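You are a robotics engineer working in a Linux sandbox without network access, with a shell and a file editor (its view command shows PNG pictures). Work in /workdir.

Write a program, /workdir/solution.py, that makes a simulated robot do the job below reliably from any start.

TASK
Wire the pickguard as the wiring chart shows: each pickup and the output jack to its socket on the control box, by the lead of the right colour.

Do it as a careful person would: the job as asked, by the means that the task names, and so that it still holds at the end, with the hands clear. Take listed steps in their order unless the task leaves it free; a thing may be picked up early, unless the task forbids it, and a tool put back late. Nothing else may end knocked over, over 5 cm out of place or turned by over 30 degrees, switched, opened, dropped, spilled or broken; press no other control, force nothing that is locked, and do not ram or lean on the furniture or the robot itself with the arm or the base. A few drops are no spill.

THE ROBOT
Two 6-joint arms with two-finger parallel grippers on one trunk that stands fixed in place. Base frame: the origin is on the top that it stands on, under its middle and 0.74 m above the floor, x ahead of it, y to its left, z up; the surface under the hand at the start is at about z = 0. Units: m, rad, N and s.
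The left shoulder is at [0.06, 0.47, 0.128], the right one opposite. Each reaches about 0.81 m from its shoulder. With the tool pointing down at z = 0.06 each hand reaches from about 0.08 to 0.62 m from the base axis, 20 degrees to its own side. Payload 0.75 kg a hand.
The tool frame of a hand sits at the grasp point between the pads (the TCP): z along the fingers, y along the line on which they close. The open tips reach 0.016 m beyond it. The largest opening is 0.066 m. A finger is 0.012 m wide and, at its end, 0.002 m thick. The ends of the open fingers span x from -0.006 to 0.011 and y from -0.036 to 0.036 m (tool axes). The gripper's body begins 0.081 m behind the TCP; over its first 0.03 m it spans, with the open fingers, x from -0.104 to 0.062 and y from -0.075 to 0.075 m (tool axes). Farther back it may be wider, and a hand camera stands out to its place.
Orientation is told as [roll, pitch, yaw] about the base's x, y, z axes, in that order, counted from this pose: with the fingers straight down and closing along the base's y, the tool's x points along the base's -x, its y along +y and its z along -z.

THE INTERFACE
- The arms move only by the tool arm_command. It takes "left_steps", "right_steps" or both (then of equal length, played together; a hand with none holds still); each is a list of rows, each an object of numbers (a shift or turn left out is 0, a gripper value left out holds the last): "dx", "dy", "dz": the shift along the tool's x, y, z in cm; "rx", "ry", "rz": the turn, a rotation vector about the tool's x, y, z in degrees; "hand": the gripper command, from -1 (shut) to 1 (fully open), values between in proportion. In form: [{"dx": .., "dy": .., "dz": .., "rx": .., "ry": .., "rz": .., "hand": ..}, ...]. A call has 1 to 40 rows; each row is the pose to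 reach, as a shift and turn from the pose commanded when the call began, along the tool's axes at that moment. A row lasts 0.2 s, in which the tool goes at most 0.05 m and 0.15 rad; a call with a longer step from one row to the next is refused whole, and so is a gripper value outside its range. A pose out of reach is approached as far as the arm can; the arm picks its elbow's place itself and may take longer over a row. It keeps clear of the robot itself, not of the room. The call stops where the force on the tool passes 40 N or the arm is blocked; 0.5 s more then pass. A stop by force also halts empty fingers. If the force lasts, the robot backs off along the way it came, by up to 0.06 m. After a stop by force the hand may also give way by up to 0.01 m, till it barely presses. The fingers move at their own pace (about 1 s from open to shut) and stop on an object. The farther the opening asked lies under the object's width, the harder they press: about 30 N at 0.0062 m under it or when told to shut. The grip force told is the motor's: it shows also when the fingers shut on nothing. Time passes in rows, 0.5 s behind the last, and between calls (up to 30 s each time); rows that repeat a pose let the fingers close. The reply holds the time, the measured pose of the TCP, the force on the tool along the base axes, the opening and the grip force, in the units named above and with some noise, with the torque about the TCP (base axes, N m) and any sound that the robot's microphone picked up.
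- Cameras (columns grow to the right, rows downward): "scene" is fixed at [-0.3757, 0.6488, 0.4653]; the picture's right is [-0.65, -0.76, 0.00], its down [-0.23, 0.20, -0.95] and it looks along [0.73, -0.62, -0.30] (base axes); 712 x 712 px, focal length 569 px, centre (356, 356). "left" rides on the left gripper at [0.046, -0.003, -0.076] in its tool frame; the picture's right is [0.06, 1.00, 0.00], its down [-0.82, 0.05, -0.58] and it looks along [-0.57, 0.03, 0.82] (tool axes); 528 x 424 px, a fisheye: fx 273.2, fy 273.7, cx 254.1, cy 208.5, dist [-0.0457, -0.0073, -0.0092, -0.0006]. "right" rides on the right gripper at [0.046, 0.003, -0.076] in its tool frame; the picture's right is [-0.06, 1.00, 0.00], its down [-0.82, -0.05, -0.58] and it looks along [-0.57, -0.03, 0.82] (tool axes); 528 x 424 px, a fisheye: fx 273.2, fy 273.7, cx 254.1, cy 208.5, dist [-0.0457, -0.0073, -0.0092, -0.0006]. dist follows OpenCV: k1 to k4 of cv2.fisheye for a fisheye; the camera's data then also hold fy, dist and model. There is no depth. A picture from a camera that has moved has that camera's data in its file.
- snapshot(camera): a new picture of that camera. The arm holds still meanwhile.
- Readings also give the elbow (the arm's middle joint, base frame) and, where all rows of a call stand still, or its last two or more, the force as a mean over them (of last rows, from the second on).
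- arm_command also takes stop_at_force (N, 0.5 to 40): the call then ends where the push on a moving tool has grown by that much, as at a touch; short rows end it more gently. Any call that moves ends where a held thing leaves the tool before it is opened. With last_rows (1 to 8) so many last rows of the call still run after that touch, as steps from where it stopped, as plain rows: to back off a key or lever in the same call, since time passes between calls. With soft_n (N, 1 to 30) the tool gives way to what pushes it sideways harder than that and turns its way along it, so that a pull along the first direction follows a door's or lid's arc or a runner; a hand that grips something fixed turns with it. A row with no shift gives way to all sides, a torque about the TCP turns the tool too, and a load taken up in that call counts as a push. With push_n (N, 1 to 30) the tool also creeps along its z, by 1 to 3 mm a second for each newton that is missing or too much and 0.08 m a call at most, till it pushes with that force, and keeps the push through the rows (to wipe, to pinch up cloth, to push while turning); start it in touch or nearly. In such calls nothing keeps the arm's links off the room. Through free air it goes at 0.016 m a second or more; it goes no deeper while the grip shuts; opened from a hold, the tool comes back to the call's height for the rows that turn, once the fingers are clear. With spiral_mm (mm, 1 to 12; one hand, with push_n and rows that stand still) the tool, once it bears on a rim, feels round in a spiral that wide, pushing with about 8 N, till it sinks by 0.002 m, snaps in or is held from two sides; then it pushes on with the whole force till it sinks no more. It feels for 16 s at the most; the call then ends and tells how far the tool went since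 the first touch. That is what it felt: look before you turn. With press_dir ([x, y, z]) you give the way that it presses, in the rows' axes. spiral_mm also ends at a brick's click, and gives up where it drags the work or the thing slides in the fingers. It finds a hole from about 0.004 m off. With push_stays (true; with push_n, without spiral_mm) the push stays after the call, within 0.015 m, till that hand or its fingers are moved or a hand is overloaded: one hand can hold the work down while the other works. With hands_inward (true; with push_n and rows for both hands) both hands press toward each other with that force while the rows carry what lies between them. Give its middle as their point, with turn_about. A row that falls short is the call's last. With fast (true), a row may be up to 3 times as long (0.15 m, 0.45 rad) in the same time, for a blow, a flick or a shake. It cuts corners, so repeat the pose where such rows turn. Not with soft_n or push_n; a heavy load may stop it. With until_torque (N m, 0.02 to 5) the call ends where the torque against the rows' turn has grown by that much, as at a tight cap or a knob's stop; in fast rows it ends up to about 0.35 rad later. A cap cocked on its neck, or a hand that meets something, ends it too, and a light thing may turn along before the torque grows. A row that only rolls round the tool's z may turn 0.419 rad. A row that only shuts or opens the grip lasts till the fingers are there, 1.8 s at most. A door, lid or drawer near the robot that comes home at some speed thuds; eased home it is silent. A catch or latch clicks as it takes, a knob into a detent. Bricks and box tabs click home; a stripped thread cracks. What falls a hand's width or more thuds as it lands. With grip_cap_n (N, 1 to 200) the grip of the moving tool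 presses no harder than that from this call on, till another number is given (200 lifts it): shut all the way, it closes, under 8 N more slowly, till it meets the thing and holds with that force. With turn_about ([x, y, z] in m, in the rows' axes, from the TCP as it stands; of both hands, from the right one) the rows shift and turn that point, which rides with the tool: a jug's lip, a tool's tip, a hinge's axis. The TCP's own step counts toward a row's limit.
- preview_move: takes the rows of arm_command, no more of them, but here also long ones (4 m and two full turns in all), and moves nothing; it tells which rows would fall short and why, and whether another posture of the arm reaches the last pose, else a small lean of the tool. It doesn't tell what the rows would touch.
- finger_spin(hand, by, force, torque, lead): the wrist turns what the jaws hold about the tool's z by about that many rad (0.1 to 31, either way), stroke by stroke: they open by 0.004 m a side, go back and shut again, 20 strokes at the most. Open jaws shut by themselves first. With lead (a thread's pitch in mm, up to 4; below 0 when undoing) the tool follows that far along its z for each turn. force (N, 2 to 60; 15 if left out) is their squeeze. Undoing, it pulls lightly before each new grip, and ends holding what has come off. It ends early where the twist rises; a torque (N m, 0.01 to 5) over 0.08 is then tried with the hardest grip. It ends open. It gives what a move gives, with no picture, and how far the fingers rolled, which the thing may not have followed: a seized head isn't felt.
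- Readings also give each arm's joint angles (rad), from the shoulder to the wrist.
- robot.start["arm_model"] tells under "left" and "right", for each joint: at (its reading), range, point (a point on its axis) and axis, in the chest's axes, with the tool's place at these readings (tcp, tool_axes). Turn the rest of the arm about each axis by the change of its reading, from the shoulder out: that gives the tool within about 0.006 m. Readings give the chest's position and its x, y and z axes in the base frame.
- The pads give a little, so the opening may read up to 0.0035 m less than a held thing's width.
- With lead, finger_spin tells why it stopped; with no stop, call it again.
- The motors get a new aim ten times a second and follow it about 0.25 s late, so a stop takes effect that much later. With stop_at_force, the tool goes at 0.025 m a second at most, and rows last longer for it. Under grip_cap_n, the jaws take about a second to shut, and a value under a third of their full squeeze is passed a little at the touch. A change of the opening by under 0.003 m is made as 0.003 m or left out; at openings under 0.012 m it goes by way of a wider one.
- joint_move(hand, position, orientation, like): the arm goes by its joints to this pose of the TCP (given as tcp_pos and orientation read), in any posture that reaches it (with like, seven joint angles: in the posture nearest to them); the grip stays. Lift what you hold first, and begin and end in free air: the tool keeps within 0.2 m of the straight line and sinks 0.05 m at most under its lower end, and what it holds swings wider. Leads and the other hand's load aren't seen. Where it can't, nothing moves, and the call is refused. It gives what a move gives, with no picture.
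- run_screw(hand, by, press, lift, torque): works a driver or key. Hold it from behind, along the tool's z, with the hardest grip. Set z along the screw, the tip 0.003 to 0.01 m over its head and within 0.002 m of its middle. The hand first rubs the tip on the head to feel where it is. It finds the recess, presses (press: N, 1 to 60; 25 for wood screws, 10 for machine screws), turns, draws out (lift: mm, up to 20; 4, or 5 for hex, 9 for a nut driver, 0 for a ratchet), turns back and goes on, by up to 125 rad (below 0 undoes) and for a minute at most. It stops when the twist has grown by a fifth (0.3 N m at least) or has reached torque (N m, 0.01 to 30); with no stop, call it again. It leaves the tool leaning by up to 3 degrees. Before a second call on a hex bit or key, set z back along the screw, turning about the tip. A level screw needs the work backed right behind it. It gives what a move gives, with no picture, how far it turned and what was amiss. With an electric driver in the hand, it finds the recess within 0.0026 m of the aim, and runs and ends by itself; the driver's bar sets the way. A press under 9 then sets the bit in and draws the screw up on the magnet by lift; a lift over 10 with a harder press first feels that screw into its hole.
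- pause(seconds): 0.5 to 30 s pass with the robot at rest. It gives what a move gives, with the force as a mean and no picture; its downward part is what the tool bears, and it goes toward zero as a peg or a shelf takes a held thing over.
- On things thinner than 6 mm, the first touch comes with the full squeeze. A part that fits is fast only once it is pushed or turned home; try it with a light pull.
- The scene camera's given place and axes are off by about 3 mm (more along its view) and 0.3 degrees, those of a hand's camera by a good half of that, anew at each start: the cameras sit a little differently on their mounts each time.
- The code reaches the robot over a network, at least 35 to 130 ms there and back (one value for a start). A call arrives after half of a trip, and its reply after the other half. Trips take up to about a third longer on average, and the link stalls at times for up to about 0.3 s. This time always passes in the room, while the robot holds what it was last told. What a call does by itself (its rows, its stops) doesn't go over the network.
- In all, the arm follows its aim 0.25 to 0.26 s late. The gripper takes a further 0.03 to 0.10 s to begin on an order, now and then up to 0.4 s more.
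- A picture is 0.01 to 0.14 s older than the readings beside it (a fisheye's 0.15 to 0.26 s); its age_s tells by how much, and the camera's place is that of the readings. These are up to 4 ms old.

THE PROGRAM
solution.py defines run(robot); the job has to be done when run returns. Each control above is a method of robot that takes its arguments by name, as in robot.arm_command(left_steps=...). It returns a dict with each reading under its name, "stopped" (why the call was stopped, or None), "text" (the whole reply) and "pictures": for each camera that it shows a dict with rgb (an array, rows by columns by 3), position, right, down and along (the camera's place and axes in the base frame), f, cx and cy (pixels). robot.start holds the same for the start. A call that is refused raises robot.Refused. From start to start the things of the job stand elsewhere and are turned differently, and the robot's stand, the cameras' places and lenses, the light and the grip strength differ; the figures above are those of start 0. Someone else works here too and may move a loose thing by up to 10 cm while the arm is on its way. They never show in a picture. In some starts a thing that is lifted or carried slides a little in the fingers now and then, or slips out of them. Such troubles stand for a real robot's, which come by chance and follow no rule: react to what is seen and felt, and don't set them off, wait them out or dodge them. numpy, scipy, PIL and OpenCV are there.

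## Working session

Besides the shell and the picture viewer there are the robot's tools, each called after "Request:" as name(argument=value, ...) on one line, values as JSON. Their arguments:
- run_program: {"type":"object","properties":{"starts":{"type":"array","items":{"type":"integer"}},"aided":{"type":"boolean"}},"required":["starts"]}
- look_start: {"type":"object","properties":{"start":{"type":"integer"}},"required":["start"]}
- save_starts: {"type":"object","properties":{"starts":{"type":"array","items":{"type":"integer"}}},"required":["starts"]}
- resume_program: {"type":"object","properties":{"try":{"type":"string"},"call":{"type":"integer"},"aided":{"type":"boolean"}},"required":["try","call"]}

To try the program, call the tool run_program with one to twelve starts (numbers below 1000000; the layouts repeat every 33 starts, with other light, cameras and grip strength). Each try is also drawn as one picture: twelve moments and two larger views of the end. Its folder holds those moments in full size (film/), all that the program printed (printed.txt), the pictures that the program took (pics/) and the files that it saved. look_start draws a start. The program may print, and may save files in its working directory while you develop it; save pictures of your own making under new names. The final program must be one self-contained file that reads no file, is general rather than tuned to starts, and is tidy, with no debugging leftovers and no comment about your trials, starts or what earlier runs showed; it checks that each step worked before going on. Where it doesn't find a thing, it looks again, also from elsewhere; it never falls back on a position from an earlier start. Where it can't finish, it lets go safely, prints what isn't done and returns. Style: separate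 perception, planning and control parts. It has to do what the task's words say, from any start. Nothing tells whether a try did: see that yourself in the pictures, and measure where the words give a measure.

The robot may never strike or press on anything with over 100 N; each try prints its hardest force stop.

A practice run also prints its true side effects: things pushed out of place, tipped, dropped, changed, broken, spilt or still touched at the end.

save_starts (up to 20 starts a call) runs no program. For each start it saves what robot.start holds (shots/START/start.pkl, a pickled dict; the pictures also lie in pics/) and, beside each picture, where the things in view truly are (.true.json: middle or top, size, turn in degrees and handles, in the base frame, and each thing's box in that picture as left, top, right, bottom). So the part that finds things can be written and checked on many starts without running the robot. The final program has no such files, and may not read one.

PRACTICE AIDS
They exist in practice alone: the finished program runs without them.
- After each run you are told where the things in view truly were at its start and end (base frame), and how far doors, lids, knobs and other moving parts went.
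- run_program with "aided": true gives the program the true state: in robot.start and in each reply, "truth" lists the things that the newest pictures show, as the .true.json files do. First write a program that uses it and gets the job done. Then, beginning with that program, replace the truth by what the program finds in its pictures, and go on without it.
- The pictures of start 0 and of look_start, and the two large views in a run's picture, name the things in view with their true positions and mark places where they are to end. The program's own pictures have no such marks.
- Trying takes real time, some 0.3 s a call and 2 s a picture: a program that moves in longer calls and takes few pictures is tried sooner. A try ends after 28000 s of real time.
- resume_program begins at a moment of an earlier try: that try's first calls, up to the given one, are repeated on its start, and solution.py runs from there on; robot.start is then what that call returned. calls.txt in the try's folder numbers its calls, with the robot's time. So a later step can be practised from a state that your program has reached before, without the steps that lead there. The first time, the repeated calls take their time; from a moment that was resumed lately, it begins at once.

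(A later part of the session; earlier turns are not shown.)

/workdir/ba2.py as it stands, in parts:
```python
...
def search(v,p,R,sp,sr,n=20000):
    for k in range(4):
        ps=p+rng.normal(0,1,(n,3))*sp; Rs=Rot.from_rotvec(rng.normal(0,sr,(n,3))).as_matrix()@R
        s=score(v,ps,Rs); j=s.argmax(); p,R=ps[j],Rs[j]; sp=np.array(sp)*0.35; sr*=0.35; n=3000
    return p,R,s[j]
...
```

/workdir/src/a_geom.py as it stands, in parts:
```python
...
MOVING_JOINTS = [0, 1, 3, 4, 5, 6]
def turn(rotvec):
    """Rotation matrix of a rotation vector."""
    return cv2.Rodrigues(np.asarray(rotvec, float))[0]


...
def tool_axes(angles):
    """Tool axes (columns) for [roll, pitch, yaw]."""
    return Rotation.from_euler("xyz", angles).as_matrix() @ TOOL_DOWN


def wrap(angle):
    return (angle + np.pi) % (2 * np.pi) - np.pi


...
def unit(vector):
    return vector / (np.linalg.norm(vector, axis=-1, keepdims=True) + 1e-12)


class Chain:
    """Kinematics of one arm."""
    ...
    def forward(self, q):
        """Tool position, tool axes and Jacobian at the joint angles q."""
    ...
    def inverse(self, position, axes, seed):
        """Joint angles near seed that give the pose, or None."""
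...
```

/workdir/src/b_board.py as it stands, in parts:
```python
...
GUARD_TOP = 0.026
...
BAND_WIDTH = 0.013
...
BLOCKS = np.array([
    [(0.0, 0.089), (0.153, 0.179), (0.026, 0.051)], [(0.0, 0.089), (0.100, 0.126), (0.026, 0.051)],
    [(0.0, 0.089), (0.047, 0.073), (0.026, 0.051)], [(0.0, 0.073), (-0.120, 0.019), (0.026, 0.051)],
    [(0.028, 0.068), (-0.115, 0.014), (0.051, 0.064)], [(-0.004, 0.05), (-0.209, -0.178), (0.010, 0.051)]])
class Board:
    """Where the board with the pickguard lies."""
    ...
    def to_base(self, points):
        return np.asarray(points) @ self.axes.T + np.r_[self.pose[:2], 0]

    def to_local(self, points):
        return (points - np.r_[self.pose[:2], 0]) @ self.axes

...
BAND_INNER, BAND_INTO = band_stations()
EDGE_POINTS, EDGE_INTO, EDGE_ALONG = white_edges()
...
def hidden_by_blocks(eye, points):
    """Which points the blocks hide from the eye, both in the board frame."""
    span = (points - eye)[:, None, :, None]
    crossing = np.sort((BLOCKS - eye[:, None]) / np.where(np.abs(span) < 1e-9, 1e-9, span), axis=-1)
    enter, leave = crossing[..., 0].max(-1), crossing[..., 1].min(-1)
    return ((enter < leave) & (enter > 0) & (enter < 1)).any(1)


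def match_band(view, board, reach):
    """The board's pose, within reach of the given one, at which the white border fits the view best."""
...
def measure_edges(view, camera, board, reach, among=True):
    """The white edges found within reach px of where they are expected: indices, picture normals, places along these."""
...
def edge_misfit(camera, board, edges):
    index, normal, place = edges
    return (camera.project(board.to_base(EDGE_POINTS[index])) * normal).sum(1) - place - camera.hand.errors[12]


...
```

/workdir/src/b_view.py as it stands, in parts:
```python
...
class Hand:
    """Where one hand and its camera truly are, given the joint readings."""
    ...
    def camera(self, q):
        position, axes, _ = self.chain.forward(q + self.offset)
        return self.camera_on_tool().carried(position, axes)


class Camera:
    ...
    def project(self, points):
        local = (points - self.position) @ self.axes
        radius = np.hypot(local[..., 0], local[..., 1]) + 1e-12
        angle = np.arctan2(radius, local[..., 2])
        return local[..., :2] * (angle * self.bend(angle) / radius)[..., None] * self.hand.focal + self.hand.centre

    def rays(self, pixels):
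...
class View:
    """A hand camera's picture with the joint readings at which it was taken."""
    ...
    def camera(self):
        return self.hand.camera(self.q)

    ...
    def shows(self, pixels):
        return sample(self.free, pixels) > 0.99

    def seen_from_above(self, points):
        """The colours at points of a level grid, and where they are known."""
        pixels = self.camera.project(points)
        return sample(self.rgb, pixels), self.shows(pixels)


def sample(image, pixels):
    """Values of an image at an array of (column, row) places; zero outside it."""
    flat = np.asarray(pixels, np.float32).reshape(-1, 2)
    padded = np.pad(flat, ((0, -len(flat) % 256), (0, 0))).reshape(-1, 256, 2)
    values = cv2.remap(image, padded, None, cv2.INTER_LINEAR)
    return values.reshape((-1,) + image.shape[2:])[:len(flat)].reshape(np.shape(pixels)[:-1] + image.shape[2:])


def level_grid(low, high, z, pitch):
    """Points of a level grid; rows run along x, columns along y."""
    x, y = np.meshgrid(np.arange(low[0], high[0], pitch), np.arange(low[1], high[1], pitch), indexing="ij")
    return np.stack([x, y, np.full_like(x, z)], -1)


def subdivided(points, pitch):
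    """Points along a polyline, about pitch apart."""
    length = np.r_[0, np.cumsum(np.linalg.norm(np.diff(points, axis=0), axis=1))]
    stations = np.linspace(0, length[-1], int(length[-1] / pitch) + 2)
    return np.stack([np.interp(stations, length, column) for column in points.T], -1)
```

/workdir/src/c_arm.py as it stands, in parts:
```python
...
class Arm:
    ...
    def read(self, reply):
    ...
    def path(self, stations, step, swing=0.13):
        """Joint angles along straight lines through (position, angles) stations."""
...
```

View /workdir/v/m.png

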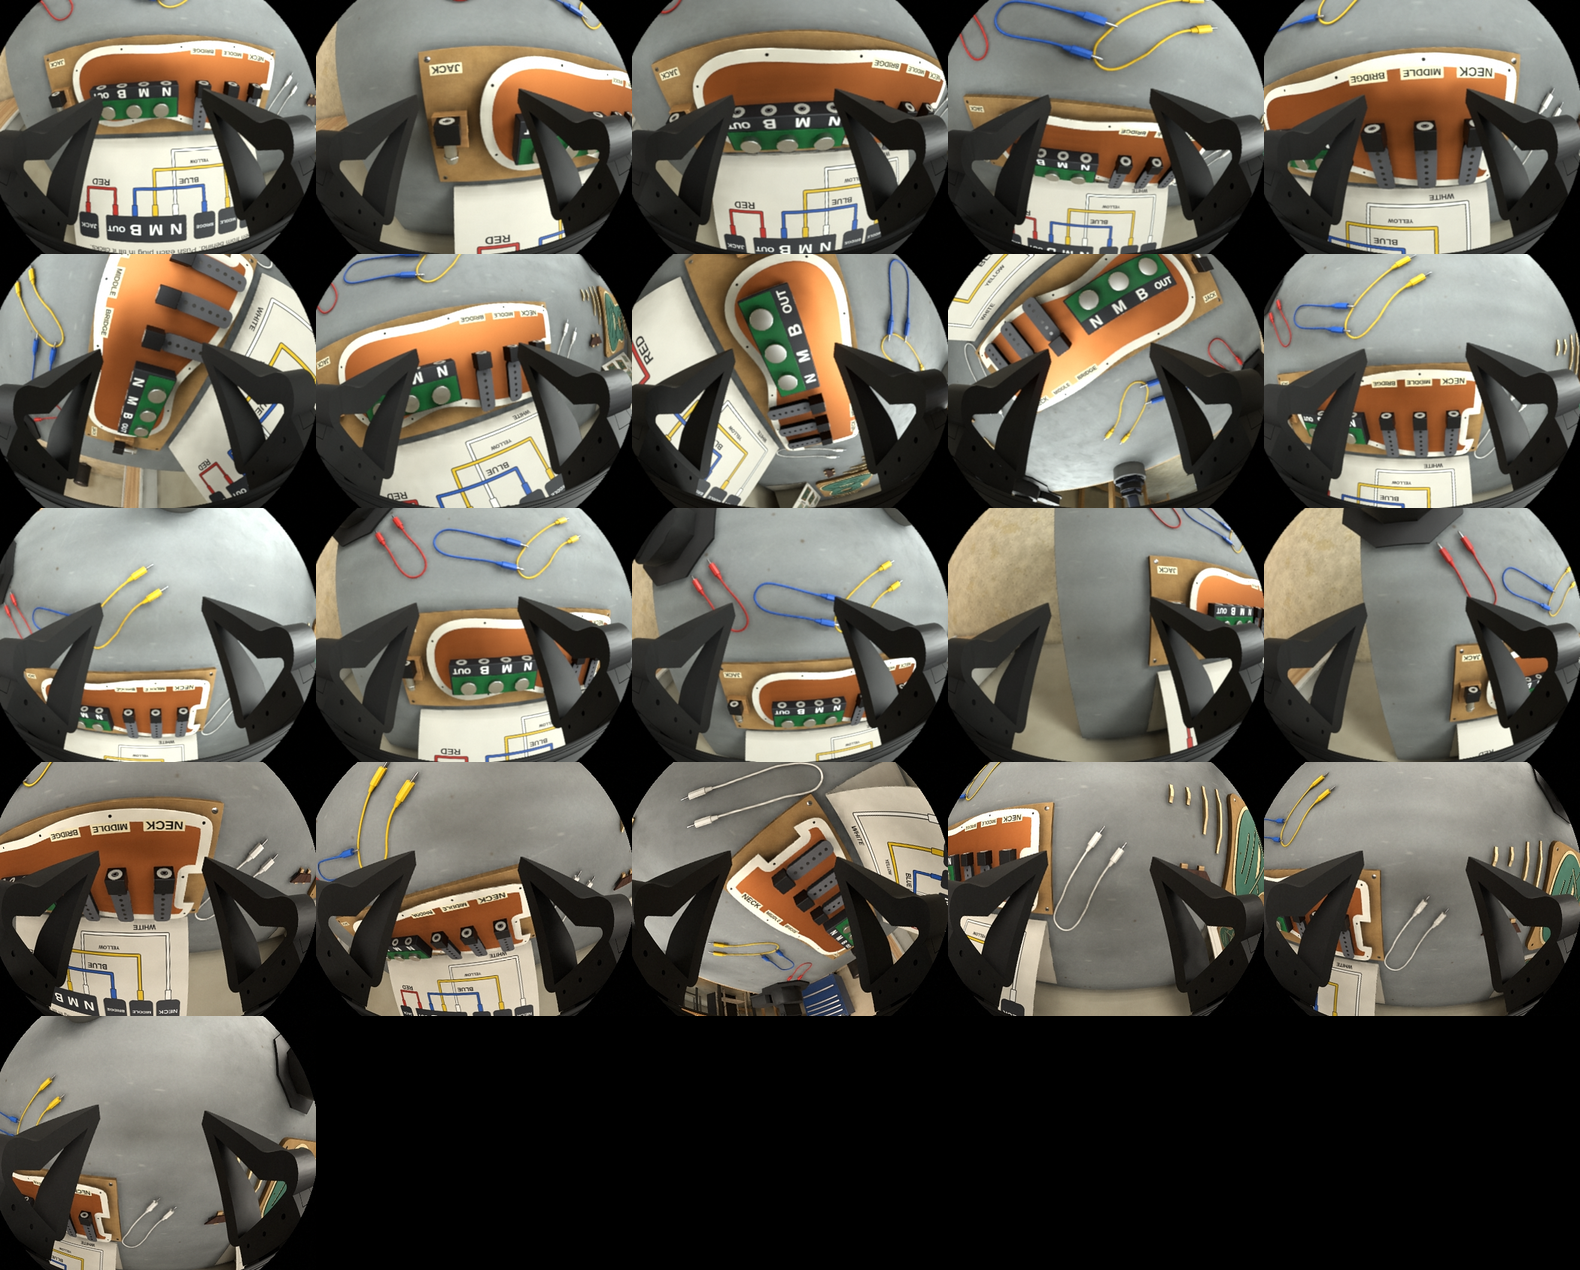

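```bash
cd /workdir && cat > lib.py <<'E'
import pickle,glob,sys,time,os
for f in ('a_geom','b_view','b_board','b_plug'):
    if os.path.exists(f'/workdir/src/{f}.py'): exec(open(f'/workdir/src/{f}.py').read())
np.set_printoptions(precision=2,suppress=True,linewidth=200)
def dots(im,pts,col,k=2,r=1.1):
    for p in np.reshape(pts,(-1,2)): cv2.circle(im,tuple((((p+.5)*k-.5)*16).clip(-9e4,9e4).astype(int).tolist()),int(16*r),col,-1,cv2.LINE_AA,4)
def big(v,k=2): return cv2.resize(v.rgb,None,fx=k,fy=k,interpolation=cv2.INTER_CUBIC).clip(0,255).astype(np.uint8)
def save(ims,cols=2,name='v/m.png'):
    h=max(i.shape[0] for i in ims); w=max(i.shape[1] for i in ims); ims=[np.pad(i,((0,h-i.shape[0]),(0,w-i.shape[1]),(0,0))) for i in ims]
    ims+=[0*ims[0]]*(-len(ims)%cols); cv2.imwrite('/workdir/'+name,np.vstack([np.hstack(ims[i:i+cols]) for i in range(0,len(ims),cols)])[...,::-1])
def load(run):
    L=pickle.load(open(f'/workdir/runs/{run}/log.pkl','rb')); S=L[0][2]; H={k:Hand(S,k) for k in ('right','left')}; last=S; V=[]
    for i,(n,k,r) in enumerate(L):
        if 'right_tcp_pos' in r: last=r
        if n=='snapshot' and k['camera'] in H:
            s=k['camera']; v=View(H[s],r['pictures'][s],np.array(last[s+'_joint angles'])[MOVING_JOINTS],last[s+'_gripper_width']); v.n=i; v.truth=r.get('truth'); v.width=last[s+'_gripper_width']; V.append(v)
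    b=None
    if os.path.exists(f'/workdir/runs/{run}/cal.pkl'):
        p,e=pickle.load(open(f'/workdir/runs/{run}/cal.pkl','rb')); b=Board(p)
        for k in H: H[k].errors=e[k]
    return L,H,V,b
E
cat > t4.py <<'E'
from lib import *
L,H,V,b=load('013_start4'); ims=[]
for v in [v for v in V if v.hand.side=='left'][:4]:
    im=big(v,1.5); e=measure_edges(v,v.camera,b,3); r=edge_misfit(v.camera,b,e); px=v.camera.project(b.to_base(EDGE_POINTS))
    dots(im,px,(255,0,255),1.5); dots(im,px[e[0]][abs(r)<.7],(0,255,0),1.5); ims.append(im)
save(ims)
E
python3 t4.py; grep "view" runs/013_start4/trace.txt | tail -4 | cut -c1-200
```

```text
[51] view True [ 403.03 -166.33   -5.63] [ -1.75   4.17   9.41 -40.36  13.1    0.75   0.1    0.05  -0.03  -0.78   0.02  -0.02 105.55]
[54] view True [ 403.3  -166.62   -6.54] [ 10.87  22.18 -25.16 -69.28  36.79  -0.71  -1.38  -1.08  -0.11   3.    -0.19   0.22 224.68]
[57] view True [ 399.63 -162.57    5.67] [ 15.36  17.6  -19.78 -66.73  50.51  19.27   0.56  -0.41  -0.5    5.25  -4.19  -0.28 288.42]
[60] view True [ 398.41 -161.27    9.81] [ 20.39  14.36 -29.74 -62.99  62.92  26.18   0.01   1.41   3.93   1.33  -3.52  -0.73 324.24]
```

View /workdir/v/m.png

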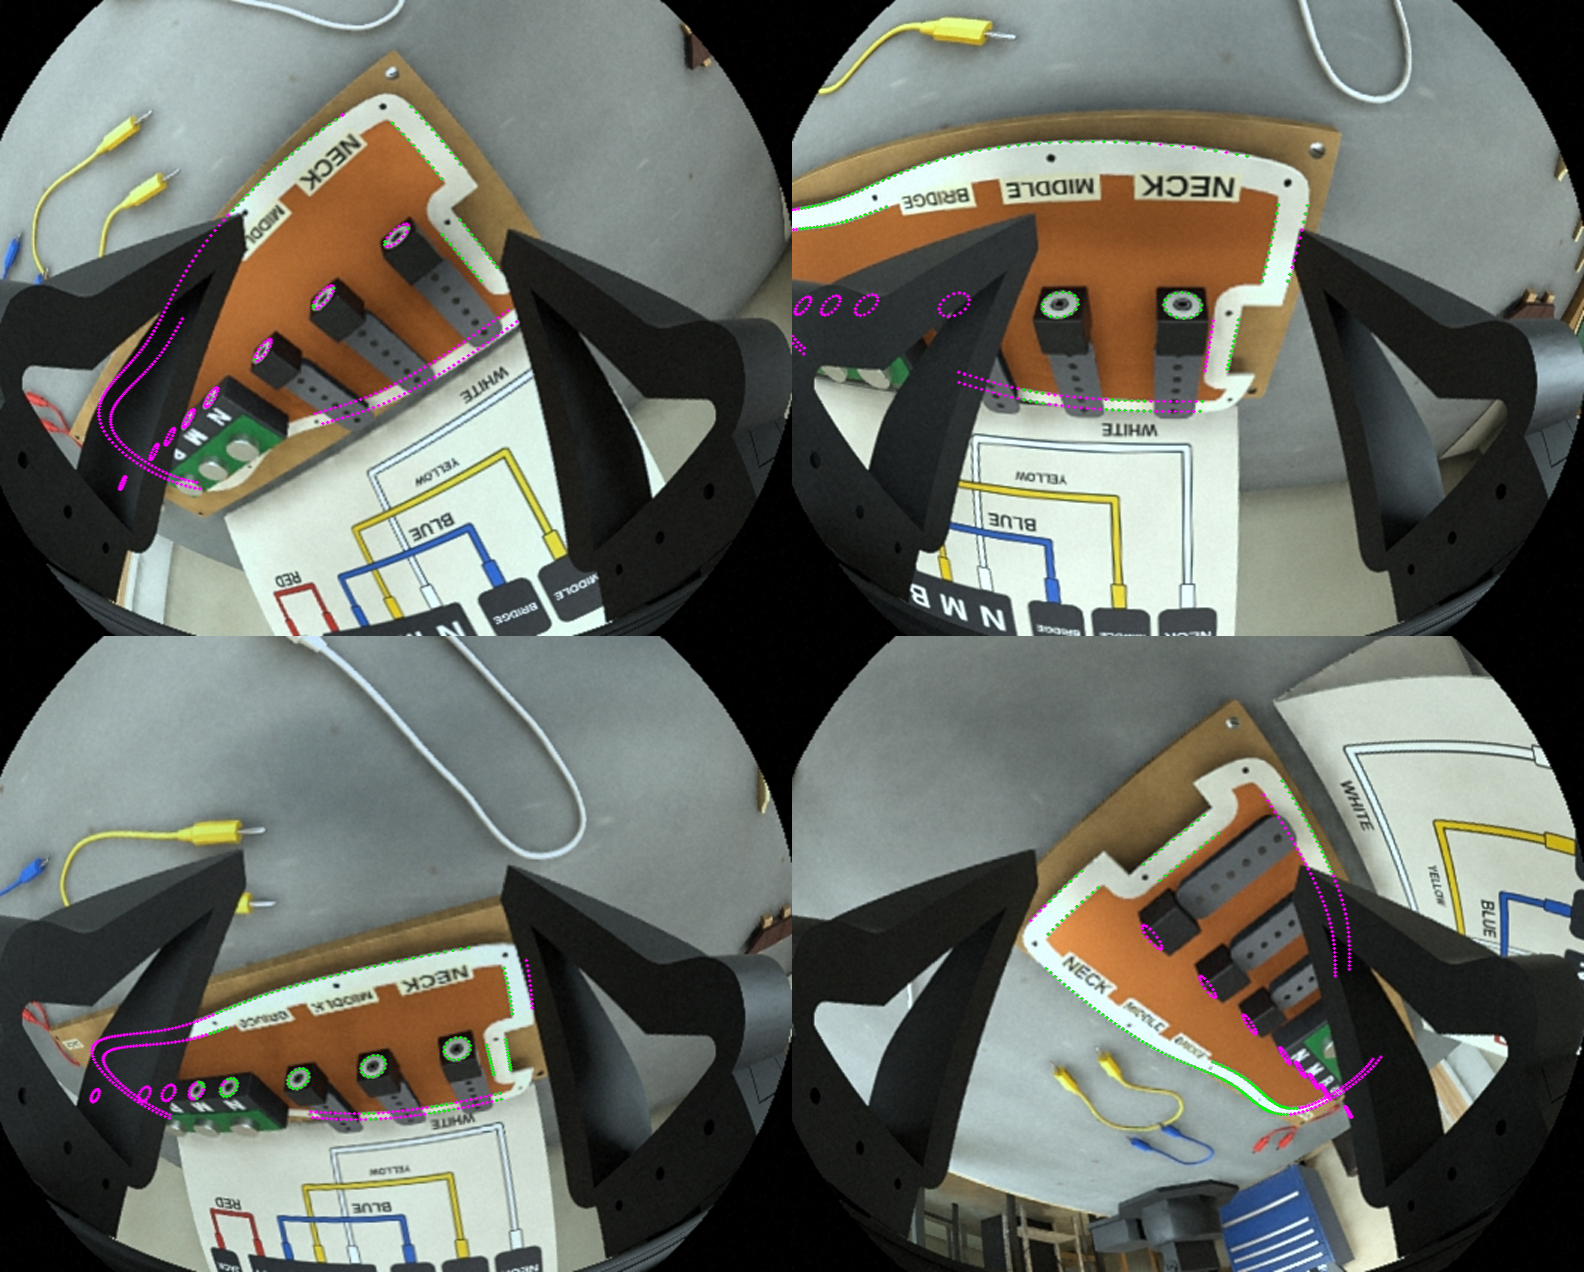

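```bash
cd /workdir && cat > t5.py <<'E'
from lib import *
import json
rows={}
for s in range(35):
    S=pickle.load(open(f'shots/{s}/start.pkl','rb')); h=Hand(S,'right'); v=View(h,S['pictures']['right'],np.array(S['right_joint angles'])[MOVING_JOINTS],.066)
    b=match_band(v,Board((0.375,-0.19,0)),0.1); 
    rgb=v.rgb; sat=(rgb.max(2)-rgb.min(2))/(rgb.max(2)+10); 
    def col(P):
        px=v.camera.project(P); ok=v.shows(px); return np.median(sample(rgb,px)[ok],0) if ok.any() else None
    tab=col(b.to_base(level_grid((-0.14,-0.15),(-0.1,0.1),0,0.01)).reshape(-1,3)); g=tab/tab.mean()
    def add(k,c):
        if c is not None: rows.setdefault(k,[]).append(np.r_[np.log((c[0]+8)/(c[1]+8)),np.log((c[1]+8)/(c[2]+8)),np.log((c[0]/g[0]+8)/(c[1]/g[1]+8)),np.log((c[1]/g[1]+8)/(c[2]/g[2]+8)),c.max(),c.min()/tab.min()])
    add('table',tab); add('orange',col(b.to_base(level_grid((-0.03,-0.1),(-0.015,0.0),0.026,0.005)).reshape(-1,3)))
    add('brown',col(b.to_base(level_grid((-0.04,-0.2),(-0.02,-0.18),0.01,0.005)).reshape(-1,3))); add('band',col(b.to_base(BAND_INNER+BAND_INTO*.0065)))
    for side in ('right','left'):
        im=S['pictures'][side]['rgb'].astype(float)
        for t in json.load(open(f'shots/{s}/pics/000_{side}.true.json')):
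            if t['name'].endswith('plug'):
                l,tp,r,bt=[int(x) for x in t['box']]; p=im[max(tp,0):bt+1,max(l,0):r+1].reshape(-1,3)
                if len(p)<20 or (side=='left' and 'white' not in t['name']): continue
                sc=p.min(1) if 'white' in t['name'] else (p.max(1)-p.min(1)); c=np.median(p[np.argsort(-sc)[:len(p)//10]],0); add(t['name'],c)
for k,r in rows.items():
    r=np.array(r); print(k,len(r)); print(np.percentile(r,[3,50,97],axis=0))
E
python3 t5.py
```

```text
Traceback (most recent call last):
  File "/workdir/t5.py", line 18, in <module>
    if t['name'].endswith('plug'):
       ~^^^^^^^^
TypeError: string indices must be integers, not 'str'
```

```bash
cd /workdir && python3 -c "
import json; d=json.load(open('shots/0/pics/000_right.true.json')); print({k:(v if k!='things' else v[1]) for k,v in d.items()})" | cut -c1-600; sed -i "s/true.json')):/true.json'))['things']:/" t5.py && python3 t5.py
```

```text
{'time_s': 0.0, 'things': {'name': 'white plug', 'centre': [0.191, 0.035, 0.005], 'size': [0.01, 0.01, 0.047], 'yaw': 108.0, 'tilt': 90, 'foot_top_z': [0.0, 0.01], 'box': [465, 20, 492, 61]}}Traceback (most recent call last):
  File "/workdir/t5.py", line 19, in <module>
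    l,tp,r,bt=[int(x) for x in t['box']]; p=im[max(tp,0):bt+1,max(l,0):r+1].reshape(-1,3)
                               ~^^^^^^^
KeyError: 'box'
```

```bash
cd /workdir && sed -i "s/if t\['name'\].endswith('plug'):/if t['name'].endswith('plug') and 'box' in t:/" t5.py && python3 t5.py
```

```text
table 35
[[ -0.05   0.    -0.     0.   126.92   1.  ]
 [  0.01   0.06   0.     0.   169.17   1.  ]
 [  0.07   0.11   0.     0.   208.57   1.  ]]
orange 35
[[  0.33   0.39   0.3    0.41 184.89   0.38]
 [  0.49   0.58   0.49   0.55 233.25   0.47]
 [  0.58   0.68   0.53   0.6  254.82   0.74]]
brown 35
[[  0.2    0.38   0.22   0.37 102.28   0.33]
 [  0.25   0.46   0.25   0.41 160.8    0.48]
 [  0.35   0.53   0.29   0.45 214.71   0.58]]
band 35
[[ -0.02   0.    -0.05  -0.05 209.93   1.22]
 [  0.02   0.07   0.02   0.02 246.94   1.43]
 [  0.12   0.16   0.04   0.06 255.     1.62]]
white plug 111
[[ -0.04  -0.01  -0.06  -0.07   3.15   0.01]
 [  0.     0.03  -0.    -0.01 225.     1.39]
 [  0.05   0.09   0.05   0.02 255.     1.89]]
yellow plug 66
[[ -0.     0.04  -0.02  -0.     2.95   0.01]
 [  0.11   0.66   0.09   0.62 222.     0.64]
 [  0.26   0.94   0.21   0.92 255.     1.05]]
blue plug 69
[[ -0.41  -0.5   -0.4   -0.56 145.12   0.42]
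 [ -0.28  -0.42  -0.29  -0.47 198.     0.61]
 [  0.4    0.5    0.42   0.47 252.76   0.83]]
red plug 69
[[  0.22   0.07   0.24   0.04 116.02   0.19]
 [  0.98   0.14   0.97   0.09 180.5    0.33]
 [  1.18   0.45   1.16   0.4  241.36   0.56]]
```

```bash
cd /workdir && cat > t6.py <<'E'
from lib import *
for run in ('012_start0',):
    L=pickle.load(open(f'runs/{run}/log.pkl','rb')); S=L[0][2]; ch=Chain(S,'right')
    P=np.array(S['right_tcp_pos']); R=tool_axes(S['right_orientation']); X=[];Y=[]
    for i,(n,k,r) in enumerate(L):
        if n!='arm_command': continue
        row=k['right_steps'][-1]; P=P+R@np.array([row['dx'],row['dy'],row['dz']])/100; R=R@turn(np.radians([row['rx'],row['ry'],row['rz']]))
        q0=np.array(r['right_joint angles'])[MOVING_JOINTS]; q=ch.inverse(np.array(r['right_tcp_pos']),tool_axes(r['right_orientation']),q0); aim=ch.inverse(P,R,q0)
        J=ch.forward(q)[2]; tau=-J.T@np.r_[r['right_force'],r['right_ft_torque']]
        if i>13: print(i,'lag',(aim-q)*1000,'tau',tau,r['right_force'],r['right_ft_torque']); X.append(aim-q);Y.append(tau)
    X=np.array(X);Y=np.array(Y)
    for j in range(6):
        c=np.polyfit(X[:,j],Y[:,j],1); print(j,c,np.std(Y[:,j]-np.polyval(c,X[:,j])))
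    print(J)
E
python3 t6.py
```

```text
14 lag [-3.06  1.27 -3.06  6.47 -1.97 -7.78] tau [-0.06 -1.18 -3.49 -0.04 -1.88 -0.04] [-7.2, -8.2, -1.3] [0.27, -0.14, -0.05]
15 lag [-2.2   4.21 -5.64  4.84 -1.45 -3.03] tau [-0.26 -0.84 -3.29  0.06 -1.9   0.  ] [-7.6, -8.0, -0.6] [0.17, -0.26, -0.01]
16 lag [-2.92  1.61 -3.66  3.19 -0.89 -8.03] tau [-0.04 -1.03 -3.47 -0.01 -2.01 -0.05] [-7.6, -8.4, -0.8] [0.21, -0.14, -0.06]
18 lag [-5.71  0.39 -0.55  7.53 -2.84 -9.1 ] tau [-0.14 -0.63 -3.38 -0.08 -2.1  -0.03] [-8.2, -8.8, 0.0] [0.28, -0.15, -0.04]
20 lag [-5.35 -1.38  1.8   7.67 -3.55 -8.94] tau [-0.67 -0.98 -3.63 -0.24 -2.17  0.  ] [-9.1, -8.2, -0.6] [0.24, -0.13, -0.01]
22 lag [ -8.98  -0.94  -0.05   8.84  -7.86 -13.12] tau [-0.56 -0.27 -3.65 -0.11 -2.56 -0.08] [-10.1, -9.4, 1.3] [0.07, -0.2, -0.09]
24 lag [-14.36  -3.96   2.16   0.24 -17.85 -10.2 ] tau [-0.99 -0.1  -3.29 -0.29 -2.64 -0.07] [-9.6, -7.6, 2.2] [-0.21, 0.09, -0.06]
26 lag [-20.75  -5.31   0.88  -5.95 -22.5  -10.96] tau [-1.07  0.87 -2.13 -0.43 -2.28 -0.13] [-8.1, -5.5, 4.1] [-0.29, 0.22, -0.11]
28 lag [-24.06  -4.69  -2.84  -6.95 -18.84  -6.19] tau [-1.66 -2.1  -5.5  -0.75 -3.56 -0.07] [-13.2, -9.5, -1.0] [-0.13, 0.4, -0.05]
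30 lag [-23.75  -3.32  -5.48  -5.   -13.58  -8.57] tau [-1.61 -2.08 -5.71 -0.74 -3.44 -0.07] [-14.3, -10.7, -1.6] [0.2, 0.1, -0.07]
32 lag [-28.53  -0.49  -9.7   -3.6  -16.57 -14.02] tau [-2.32 -1.72 -6.1  -0.93 -3.81 -0.07] [-17.2, -11.7, -0.8] [0.27, -0.09, -0.08]
34 lag [-34.84  -2.5  -10.84  -8.2  -20.98 -13.2 ] tau [-2.27 -1.69 -6.25 -1.09 -4.29 -0.16] [-17.1, -11.5, 0.3] [-0.02, 0.36, -0.15]
36 lag [-36.05  -1.14 -13.21  -8.15 -20.   -14.45] tau [-2.33 -0.91 -6.25 -1.14 -4.61 -0.22] [-18.5, -12.7, 2.1] [0.0, 0.31, -0.21]
38 lag [-41.86  -5.01  -9.43 -13.7  -30.93 -14.  ] tau [-3.38 -1.96 -8.17 -1.25 -5.4  -0.11] [-23.9, -15.7, 0.1] [0.16, -0.08, -0.12]
40 lag [-44.47  -8.78  -6.26 -14.64 -30.    -5.65] tau [-3.08 -1.9  -6.29 -1.16 -4.21 -0.06] [-18.2, -10.4, -0.3] [-0.08, 0.18, -0.05]
42 lag [-49.94  -2.53 -16.92 -16.13 -29.93 -10.79] tau [-3.91 -1.87 -8.86 -1.34 -6.08 -0.1 ] [-26.7, -17.0, 0.9] [0.03, -0.09, -0.1]
44 lag [-57.27  -3.07 -19.54 -19.97 -33.64 -11.19] tau [-4.26 -2.1  -9.17 -1.55 -6.2  -0.09] [-27.7, -17.1, 0.5] [0.12, -0.04, -0.09]
46 lag [-64.25  -3.74 -21.86 -22.26 -36.16 -11.69] tau [-4.46 -0.65 -6.17 -2.06 -4.92 -0.22] [-21.7, -9.6, 3.2] [-0.14, 0.59, -0.2]
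48 lag [-68.64  -5.78 -22.24 -27.46 -39.21 -10.77] tau [ -4.71  -2.52 -10.21  -2.05  -7.05  -0.21] [-30.4, -18.2, 0.7] [0.09, 0.37, -0.2]
50 lag [-1.59 -1.29  1.04  2.85 -7.21 -1.99] tau [-0.62 -0.43 -3.87 -0.03 -2.67  0.04] [-10.9, -10.0, 0.9] [0.13, -0.27, 0.03]
52 lag [  2.91 -35.56  22.22   4.89 -19.78   0.3 ] tau [ 0.53 -1.34  2.01  0.22  1.99  0.02] [8.6, 7.6, -3.9] [-0.25, 0.19, 0.03]
54 lag [  9.25 -31.68  18.75  10.34  -8.98  -3.59] tau [ 0.73 -0.33  3.94  0.19  3.04  0.03] [12.5, 11.2, -2.7] [-0.2, 0.24, 0.04]
56 lag [ 16.79 -30.67  20.55  13.52  -4.34   0.24] tau [ 1.84 -2.69  0.93  0.81  2.14  0.05] [9.0, 4.1, -7.5] [0.15, -0.25, 0.04]
58 lag [ 23.27 -26.58  17.02  18.25   5.4    1.68] tau [1.5  0.3  5.58 0.68 4.11 0.11] [17.0, 13.5, -2.4] [-0.24, 0.04, 0.12]
60 lag [ 29.33 -23.59  15.51  15.8    5.56  -0.25] tau [ 1.71 -0.88  2.13  0.89  2.33  0.1 ] [9.2, 4.6, -4.1] [0.12, -0.41, 0.08]
62 lag [ 28.5  -19.46  12.9   14.15  -3.9   -8.44] tau [ 1.98  0.5   1.93  0.9   1.53 -0.03] [6.8, 1.6, -0.6] [0.1, -0.39, -0.04]
0 [71.43  0.02] 0.2706387159565672
1 [-6.71 -1.15] 0.9168275296298662
2 [298.22  -3.11] 1.4407051074624442
3 [65.81 -0.36] 0.20976148882761023
4 [173.92   0.3 ] 1.9700692091109777
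5 [15.16  0.06] 0.04678327960516441
[[-0.36 -0.05 -0.21 -0.14 -0.14 -0.  ]
 [ 0.33 -0.06 -0.22  0.13 -0.14 -0.  ]
 [ 0.   -0.49 -0.28  0.01  0.01  0.  ]
 [ 0.   -0.73 -0.73  0.65 -0.71 -0.06]
 [ 0.    0.69  0.69  0.68  0.7   0.02]
 [ 1.    0.   -0.   -0.34  0.06 -1.  ]]
```

```bash
cd /workdir && cat > src/b_plug.py <<'E'


# ============================================================================
# Perception: plugs and leads
# ============================================================================

COLOURS = ("white", "yellow", "blue", "red")
PLUG_RADIUS = 0.005
BODY_HALF = 0.012       # a plug's place is the middle of its body
BOOT_END = -0.022
PIN_TIP = 0.0255
BOARD_TOP = 0.010
BOARD_LOW, BOARD_HIGH = np.array([-0.083, -0.220]), np.array([0.106, 0.228])
GUARD_OUTLINE = np.vstack([(BAND_INNER + BAND_WIDTH * BAND_INTO)[BAND_INNER[:, 1] < 0.1861][:105, :2],
                           [(0.075, -0.11), (0.075, 0.0), (0.105, 0.14), (0.105, 0.21), (-0.06, 0.216)]])


class Plug:
    """A plug's place and the direction of its pin."""

    def __init__(self, centre, yaw, pitch, score=0.0):
        self.centre, self.yaw, self.pitch, self.score = np.array(centre, float), yaw, pitch, score

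    @property
    def axis(self):
        return axis_of(self.yaw, self.pitch)

    def at(self, along):
        return self.centre + np.multiply.outer(along, self.axis)


def axis_of(yaw, pitch):
    """Direction for a yaw and a pitch; a positive pitch points down."""
    return np.stack([np.cos(yaw) * np.cos(pitch), np.sin(yaw) * np.cos(pitch), -np.sin(pitch) + 0 * yaw], -1)


def ground_height(board, points):
    """Height of what lies under the points: table, board, pickguard or block."""
    local = board.to_local(np.reshape(points, (-1, 3)))
    height = BOARD_TOP * np.all((local[:, :2] > BOARD_LOW) & (local[:, :2] < BOARD_HIGH), axis=1)
    outline = GUARD_OUTLINE.astype(np.float32)
    for i in np.flatnonzero(height):
        if cv2.pointPolygonTest(outline, (float(local[i, 0]), float(local[i, 1])), False) >= 0:
            height[i] = GUARD_TOP
    over = np.all((local[:, None, :2] > BLOCKS[:, :2, 0]) & (local[:, None, :2] < BLOCKS[:, :2, 1]), axis=2)
    return np.maximum(height, (over * BLOCKS[:, 2, 1]).max(1)).reshape(np.shape(points)[:-1])


def ramp(values, low, high):
    return np.clip((values - low) / (high - low), 0, 1)


def colour_maps(view):
    """For each lead's colour, how much each pixel looks like it, from 0 to 1."""
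    logs = np.log(cv2.GaussianBlur(view.rgb, (0, 0), 0.6) + 8)
    warm, pale = logs[..., 0] - logs[..., 1], logs[..., 1] - logs[..., 2]
    grey = (np.abs(warm) < 0.15) & (np.abs(pale) < 0.2) & (logs[..., 1] > 4.2) & (view.free > 0)
    if grey.sum() > 500:
        warm, pale = warm - np.median(warm[grey]), pale - np.median(pale[grey])
    dimmest = view.rgb.min(-1)
    usual = cv2.medianBlur(dimmest.astype(np.uint8), 61).astype(np.float32)
    lit = ramp(view.rgb.max(-1), 20, 40)
    return {"blue": lit * ramp(-warm - pale, 0.2, 0.6),
            "red": lit * ramp(warm - pale, 0.15, 0.55) * ramp(warm, 0.2, 0.5),
            "yellow": lit * ramp(pale - 2 * warm, 0.12, 0.34) * ramp(warm, -0.25, -0.1) * ramp(pale, 0.15, 0.3),
            "white": (ramp(np.log((dimmest + 8) / (usual + 8)), 0.05, 0.19)
                      * ramp(-np.hypot(warm, pale), -0.22, -0.12) * ramp(dimmest, 70, 100))}


def board_whites(view, board):
    """Mask of the board's own white parts: border, labels and sockets."""
    mask, camera = np.zeros(view.free.shape, np.uint8), view.camera
    inner, into = BAND_INNER, BAND_INTO
    for a, b in zip(inner - 0.002 * into, inner + (BAND_WIDTH + 0.002) * into):
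        ends = camera.project(board.to_base([a, b]))
        thickness = 1 + int(0.003 * view.hand.focal[0] / np.linalg.norm(board.to_base(a) - camera.position))
        cv2.line(mask, *ends.round().astype(int).tolist(), 1, thickness)
    for low, high, z in (((-0.058, 0.037), (-0.042, 0.218), GUARD_TOP), ((-0.062, -0.212), (-0.040, -0.172), BOARD_TOP),
                         ((-0.004, -0.125), (0.11, 0.222), GUARD_TOP), ((0.0, -0.21), (0.07, 0.18), 0.05)):
        corners = np.array([(*low, z), (low[0], high[1], z), (*high, z), (high[0], low[1], z), (*low, z)])
        cv2.fillPoly(mask, [camera.project(board.to_base(subdivided(corners, 0.01))).round().astype(np.int32)], 1)
    return mask > 0


class Sighting:
    """What one view shows of the loose plugs of one colour."""

    def __init__(self, view, colour, board, seated=()):
        self.view, self.camera, self.maps = view, view.camera, colour_maps(view)
        known = view.free > 0
        if colour == "white":
            known &= ~board_whites(view, board)
        self.maps["white"] *= ~board_whites(view, board)
        covered = np.zeros(known.shape, np.uint8)
        for plug in seated:
            thickness = int(0.013 * view.hand.focal[0] / np.linalg.norm(plug.centre - self.camera.position)) + 2
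            cv2.line(covered, *self.camera.project(plug.at(np.array([-0.018, 0.012]))).round().astype(int).tolist(),
                     1, thickness)
        self.known = (known & (covered == 0)).astype(np.float32)
        self.signal = ((self.maps[colour] - 0.5) * self.known).astype(np.float32)

    def scores(self, centres, axes, margin):
        """How well the outlines of plugs at these places fit: 1 at best, 0 where nothing is seen."""
        along, across, towards, weight = outline_probes(margin).T
        sight = unit(centres - self.camera.position)
        side = unit(np.cross(axes, sight))
        rim = np.cross(side, axes) * -np.sign((axes * sight).sum(-1, keepdims=True))
        points = (centres[:, None] + along[:, None] * axes[:, None] + across[:, None] * side[:, None]
                  + towards[:, None] * rim[:, None])
        return sample(self.signal, self.camera.project(points)) @ weight * 2 / np.abs(weight).sum()


def outline_probes(margin):
    """Points just inside (weight above 0) and just outside a plug's outline: along, across, towards the eye, weight."""
    probes = []
    sides = [(s, 0.0051, 1) for s in np.linspace(-0.009, 0.009, 7)]
    sides += [(-0.0145, 0.0037, 1.5), (-0.017, 0.0033, 1.5), (-0.0195, 0.0028, 1.5)]
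    for along, radius, weight in sides:
        for side in (-1, 1):
            probes += [(along, side * (radius - margin), 0, weight), (along, side * (radius + margin), 0, -weight)]
    for angle in np.radians([40, 55, 125, 140]):
        for sign in (-1, 1):
            probes.append((BODY_HALF - 1.2 * sign * margin, 0.0049 * np.cos(angle), 0.0049 * np.sin(angle), 2 * sign))
    probes += [(-0.024, 0, 0, 1.5), (-0.027, 0, 0, 1.5), (0.021, 0, 0, -1.5), (0.031, 0, 0, -1.5)]
    return np.array(probes)


def best_of(score, start, spread, rounds=10, count=250):
    """The parameters near start with the highest score, by ever narrower random search."""
    chance = np.random.default_rng(0)
    mean, shape = np.array(start, float), np.diag(np.square(spread))
    for _ in range(rounds):
        tries = chance.multivariate_normal(mean, shape, count, method="eigh")
        elite = tries[np.argsort(-score(tries))[:count // 8]]
        mean, shape = elite.mean(0), 0.75 * np.cov(elite.T) + 0.25 * shape
    return mean, score(mean[None])[0]


def find_plugs(sighting, board):
    """The plugs that one view shows, taken to lie level on what is under them; the clearest first."""
    camera = sighting.camera
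    thickness = cv2.distanceTransform((sighting.signal > 0).astype(np.uint8), cv2.DIST_L2, 5)
    rows, columns = np.nonzero((thickness >= 1.9) & (thickness == cv2.dilate(thickness, np.ones((9, 9)))))
    yaws, found, tried = np.radians(np.arange(0, 360, 12)), [], []
    for i in np.argsort(-thickness[rows, columns])[:120]:
        ray = camera.rays([columns[i], rows[i]])
        if ray[2] > -0.35:
            continue
        for level in (GUARD_TOP, BOARD_TOP, 0.0):
            seed = camera.position + ray * (level + PLUG_RADIUS - camera.position[2]) / ray[2]
            if ground_height(board, seed) >= level:
                break
        size = thickness[rows[i], columns[i]] * np.linalg.norm(seed - camera.position) / camera.hand.focal[0]
        behind = board.to_local(seed)[0] > 0.1 and BOARD_LOW[1] < board.to_local(seed)[1] < BOARD_HIGH[1]
        if behind or not 0.0028 < size < 0.009 or any(np.linalg.norm(seed - other) < 0.006 for other in tried):
            continue
        tried.append(seed)
        axes = np.repeat(axis_of(yaws, 0.0), 7, 0)
        centres = seed + axes * np.tile(np.linspace(-0.009, 0.009, 7), len(yaws))[:, None]
        scores = sighting.scores(centres, axes, 0.0018)
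        if scores.max() > 0.4:
            best = scores.argmax()
            x, score = best_of(lambda x: sighting.scores(np.c_[x[:, :2], np.full(len(x), seed[2])],
                                                         axis_of(x[:, 2], 0.0), 0.0013),
                               np.r_[centres[best, :2], yaws[best // 7]], [0.002, 0.002, 0.1], 5, 80)
            found.append(Plug(np.r_[x[:2], seed[2]], x[2], 0.0, score))
    return distinct([plug for plug in found if plug.score > 0.5])


def distinct(plugs):
    """The plugs without repeats, the clearest first."""
    kept = []
    for plug in sorted(plugs, key=lambda plug: -plug.score):
        if all(np.linalg.norm((plug.centre - other.centre)[:2]) > 0.012 for other in kept):
            kept.append(plug)
    return kept


def fit_plug(sightings, guess):
    """The plug near guess that fits several views; its score is that of the worst of them."""
    def scores(x, margin):
        return np.array([sighting.scores(x[:, :3], axis_of(x[:, 3], x[:, 4]), margin) for sighting in sightings])

    x = np.r_[guess.centre, guess.yaw, guess.pitch]
    for margin, spread in ((0.0018, [0.003, 0.003, 0.004, 0.1, 0.15]), (0.0007, [0.001, 0.001, 0.0015, 0.03, 0.06])):
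        x, _ = best_of(lambda x: scores(x, margin).mean(0), x, spread)
    return Plug(x[:3], x[3], x[4], scores(x[None], 0.0013).min())
E
cat > t7.py <<'E'
from lib import *
def truths(L):
    T={}
    for n,k,r in L:
        for t in r.get('truth',[]):
            if t['name'].endswith('plug'): T[tuple(t['centre'])]=t
    return list(T.values())
for run in sys.argv[1:]:
    L,H,V,b=load(run); T=truths(L); t0=time.time()
    for col in COLOURS:
        out=''
        for v in V:
            for p in find_plugs(Sighting(v,col,b),b):
                d=[np.linalg.norm(p.at(0.0015)-t['centre']) for t in T if t['name'].startswith(col)]; t=[t for t in T if t['name'].startswith(col)][np.argmin(d)]
                dy=np.degrees(wrap(p.yaw-np.radians(t['yaw']+90)))
                out+=' %d:%.2f'%(v.n,p.score)+('' if min(d)<0.005 and abs(dy)<6 else '(%dmm,%d)'%(min(d)*1000,dy))
        print(col,out)
    print((time.time()-t0)/len(V)/4)
E
python3 t7.py 013_start4 013_start18
cat > t8.py <<'E'
from lib import *
L,H,V,b=load('013_start18'); ims=[]
G=b.to_base(level_grid((-0.11,-0.25),(0.13,0.25),0.010,0.0005)); acc=0; w=0
for v in V:
    c,k=v.seen_from_above(G); k=k&~hidden_by_blocks(b.to_local(v.camera.position),b.to_local(G.reshape(-1,3))).reshape(k.shape); ww=k/np.linalg.norm(G-v.camera.position,axis=-1)**6; acc=acc+c*ww[...,None]; w=w+ww
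im=(acc/(w[...,None]+1e-9)).astype(np.uint8); im=cv2.resize(im,None,fx=1.5,fy=1.5)
def px(p): return ((np.array(p)-[-0.11,-0.25])/0.0005*1.5)[...,::-1].astype(np.int32)
cv2.polylines(im,[px(GUARD_OUTLINE)],True,(255,0,255),1); cv2.rectangle(im,px(BOARD_LOW).tolist(),px(BOARD_HIGH).tolist(),(0,255,0),1)
save([im],1)
E
python3 t8.py
```

```text
white  4:0.64(283mm,53) 7:0.61(559mm,72) 19:0.60(211mm,8) 19:0.53(243mm,-178) 19:0.53(607mm,-102) 25:0.64(154mm,121) 25:0.55(205mm,120) 28:0.55(281mm,-164) 28:0.54(325mm,56) 28:0.52(424mm,-164) 28:0.50(288mm,26) 28:0.50(406mm,45) 32:0.58(7mm,0) 35:0.95(7mm,0) 35:0.88(8mm,0) 35:0.59(190mm,-93) 35:0.55(238mm,75) 35:0.55(214mm,165) 38:0.59(447mm,-95) 41:0.51(6mm,0) 51:0.62(188mm,-139) 51:0.60(168mm,-139) 51:0.55(206mm,31) 51:0.53(171mm,29) 57:0.62(131mm,53) 57:0.55(192mm,54) 63:0.51(181mm,-130) 66:0.83(10mm,1) 69:1.00(9mm,0) 69:0.98(9mm,0)
yellow  4:0.90(6mm,1) 13:0.99(6mm,0) 13:0.70(7mm,2) 16:0.99(7mm,0) 19:0.94(6mm,1) 19:0.93(6mm,1) 22:0.95(7mm,1) 22:0.69(6mm,3) 28:0.96(6mm,1) 28:0.91(6mm,2) 32:0.98(7mm,0) 32:0.97(7mm,1) 35:0.89(8mm,1) 35:0.87(7mm,0) 38:0.93(7mm,1) 38:0.91(7mm,2) 41:0.58(11mm,12) 41:0.54(23mm,-165) 47:0.66(7mm,4) 47:0.56(10mm,-179) 51:0.96(7mm,0) 51:0.95(7mm,1) 54:0.97(6mm,0) 57:0.97(6mm,1) 60:0.87(10mm,2) 60:0.83(8mm,1) 63:0.81(12mm,0) 66:0.90(11mm,0) 66:0.84(10mm,0)
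blue  13:0.96 19:0.77 22:0.90 25:0.93 25:0.85 25:0.56(567mm,-1) 32:0.91 32:0.84 35:0.84(5mm,0) 38:0.93(5mm,0) 38:0.92(5mm,1) 41:0.97 41:0.95 47:0.84 47:0.84 51:0.65(6mm,3) 57:0.76 60:0.70(8mm,2) 60:0.65(7mm,0)
red  4:0.83 4:0.79 4:0.55(442mm,58) 7:0.96 7:0.96 10:0.51(42mm,-61) 13:0.84 13:0.60(9mm,2) 13:0.56(41mm,-170) 19:0.60(457mm,-135) 28:0.69 28:0.62 28:0.53(46mm,157) 32:0.72 32:0.61(6mm,-1) 32:0.52(44mm,-155) 38:0.88 38:0.88 44:0.95 44:0.89 44:0.55(86mm,138) 44:0.52(47mm,-37) 47:0.97 47:0.71 47:0.56(85mm,141) 47:0.52(47mm,-36) 60:0.65 60:0.60(6mm,0)
0.09806301647966559
white  4:0.86(5mm,-2) 16:0.66 22:0.81(6mm,-1) 22:0.77(6mm,-1) 25:0.71(8mm,-5) 25:0.66(7mm,0) 25:0.53(297mm,171) 28:0.64(456mm,-110) 28:0.63(367mm,-150) 28:0.53(427mm,-79) 35:0.55(429mm,132) 41:0.58(264mm,99) 47:0.56(455mm,99) 47:0.52(386mm,-68) 51:0.79(5mm,-2) 51:0.68(5mm,-3) 51:0.60(25mm,-175) 51:0.54(39mm,92) 51:0.53(135mm,67) 54:0.66(311mm,109) 57:1.00 57:0.99 60:0.99 60:0.98 63:0.96(5mm,-2) 63:0.96 63:0.65(142mm,103) 63:0.53(198mm,-156) 66:0.96 66:0.83 66:0.56(258mm,142) 66:0.55(238mm,129)
yellow  13:0.99 19:0.52(9mm,2) 28:0.78(5mm,0) 28:0.77 32:0.97 32:0.85 35:0.99 35:0.98 38:0.90 38:0.89 41:0.95 41:0.94 54:0.98 54:0.91 57:0.89 57:0.80(2mm,7) 63:0.85 63:0.73 66:0.88 66:0.87
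blue  7:0.56 13:0.97 13:0.96 16:0.88 19:0.82 19:0.80 22:0.91 25:0.90 25:0.83 25:0.58(538mm,7) 28:0.66 28:0.61 32:0.91 32:0.90 38:0.93 38:0.92 41:0.89 41:0.53(5mm,0) 47:0.79 47:0.78 54:0.85 57:0.79 57:0.76 63:0.78 63:0.74 66:0.79
red  4:0.66(570mm,70) 19:0.62(577mm,-132) 28:0.53(12mm,3) 32:0.56(11mm,-3) 32:0.53(12mm,2) 35:0.64 35:0.62 38:0.88 38:0.83 41:0.89 41:0.84 47:0.96(5mm,0) 47:0.93(5mm,0) 57:0.52
0.0976710972331819
```

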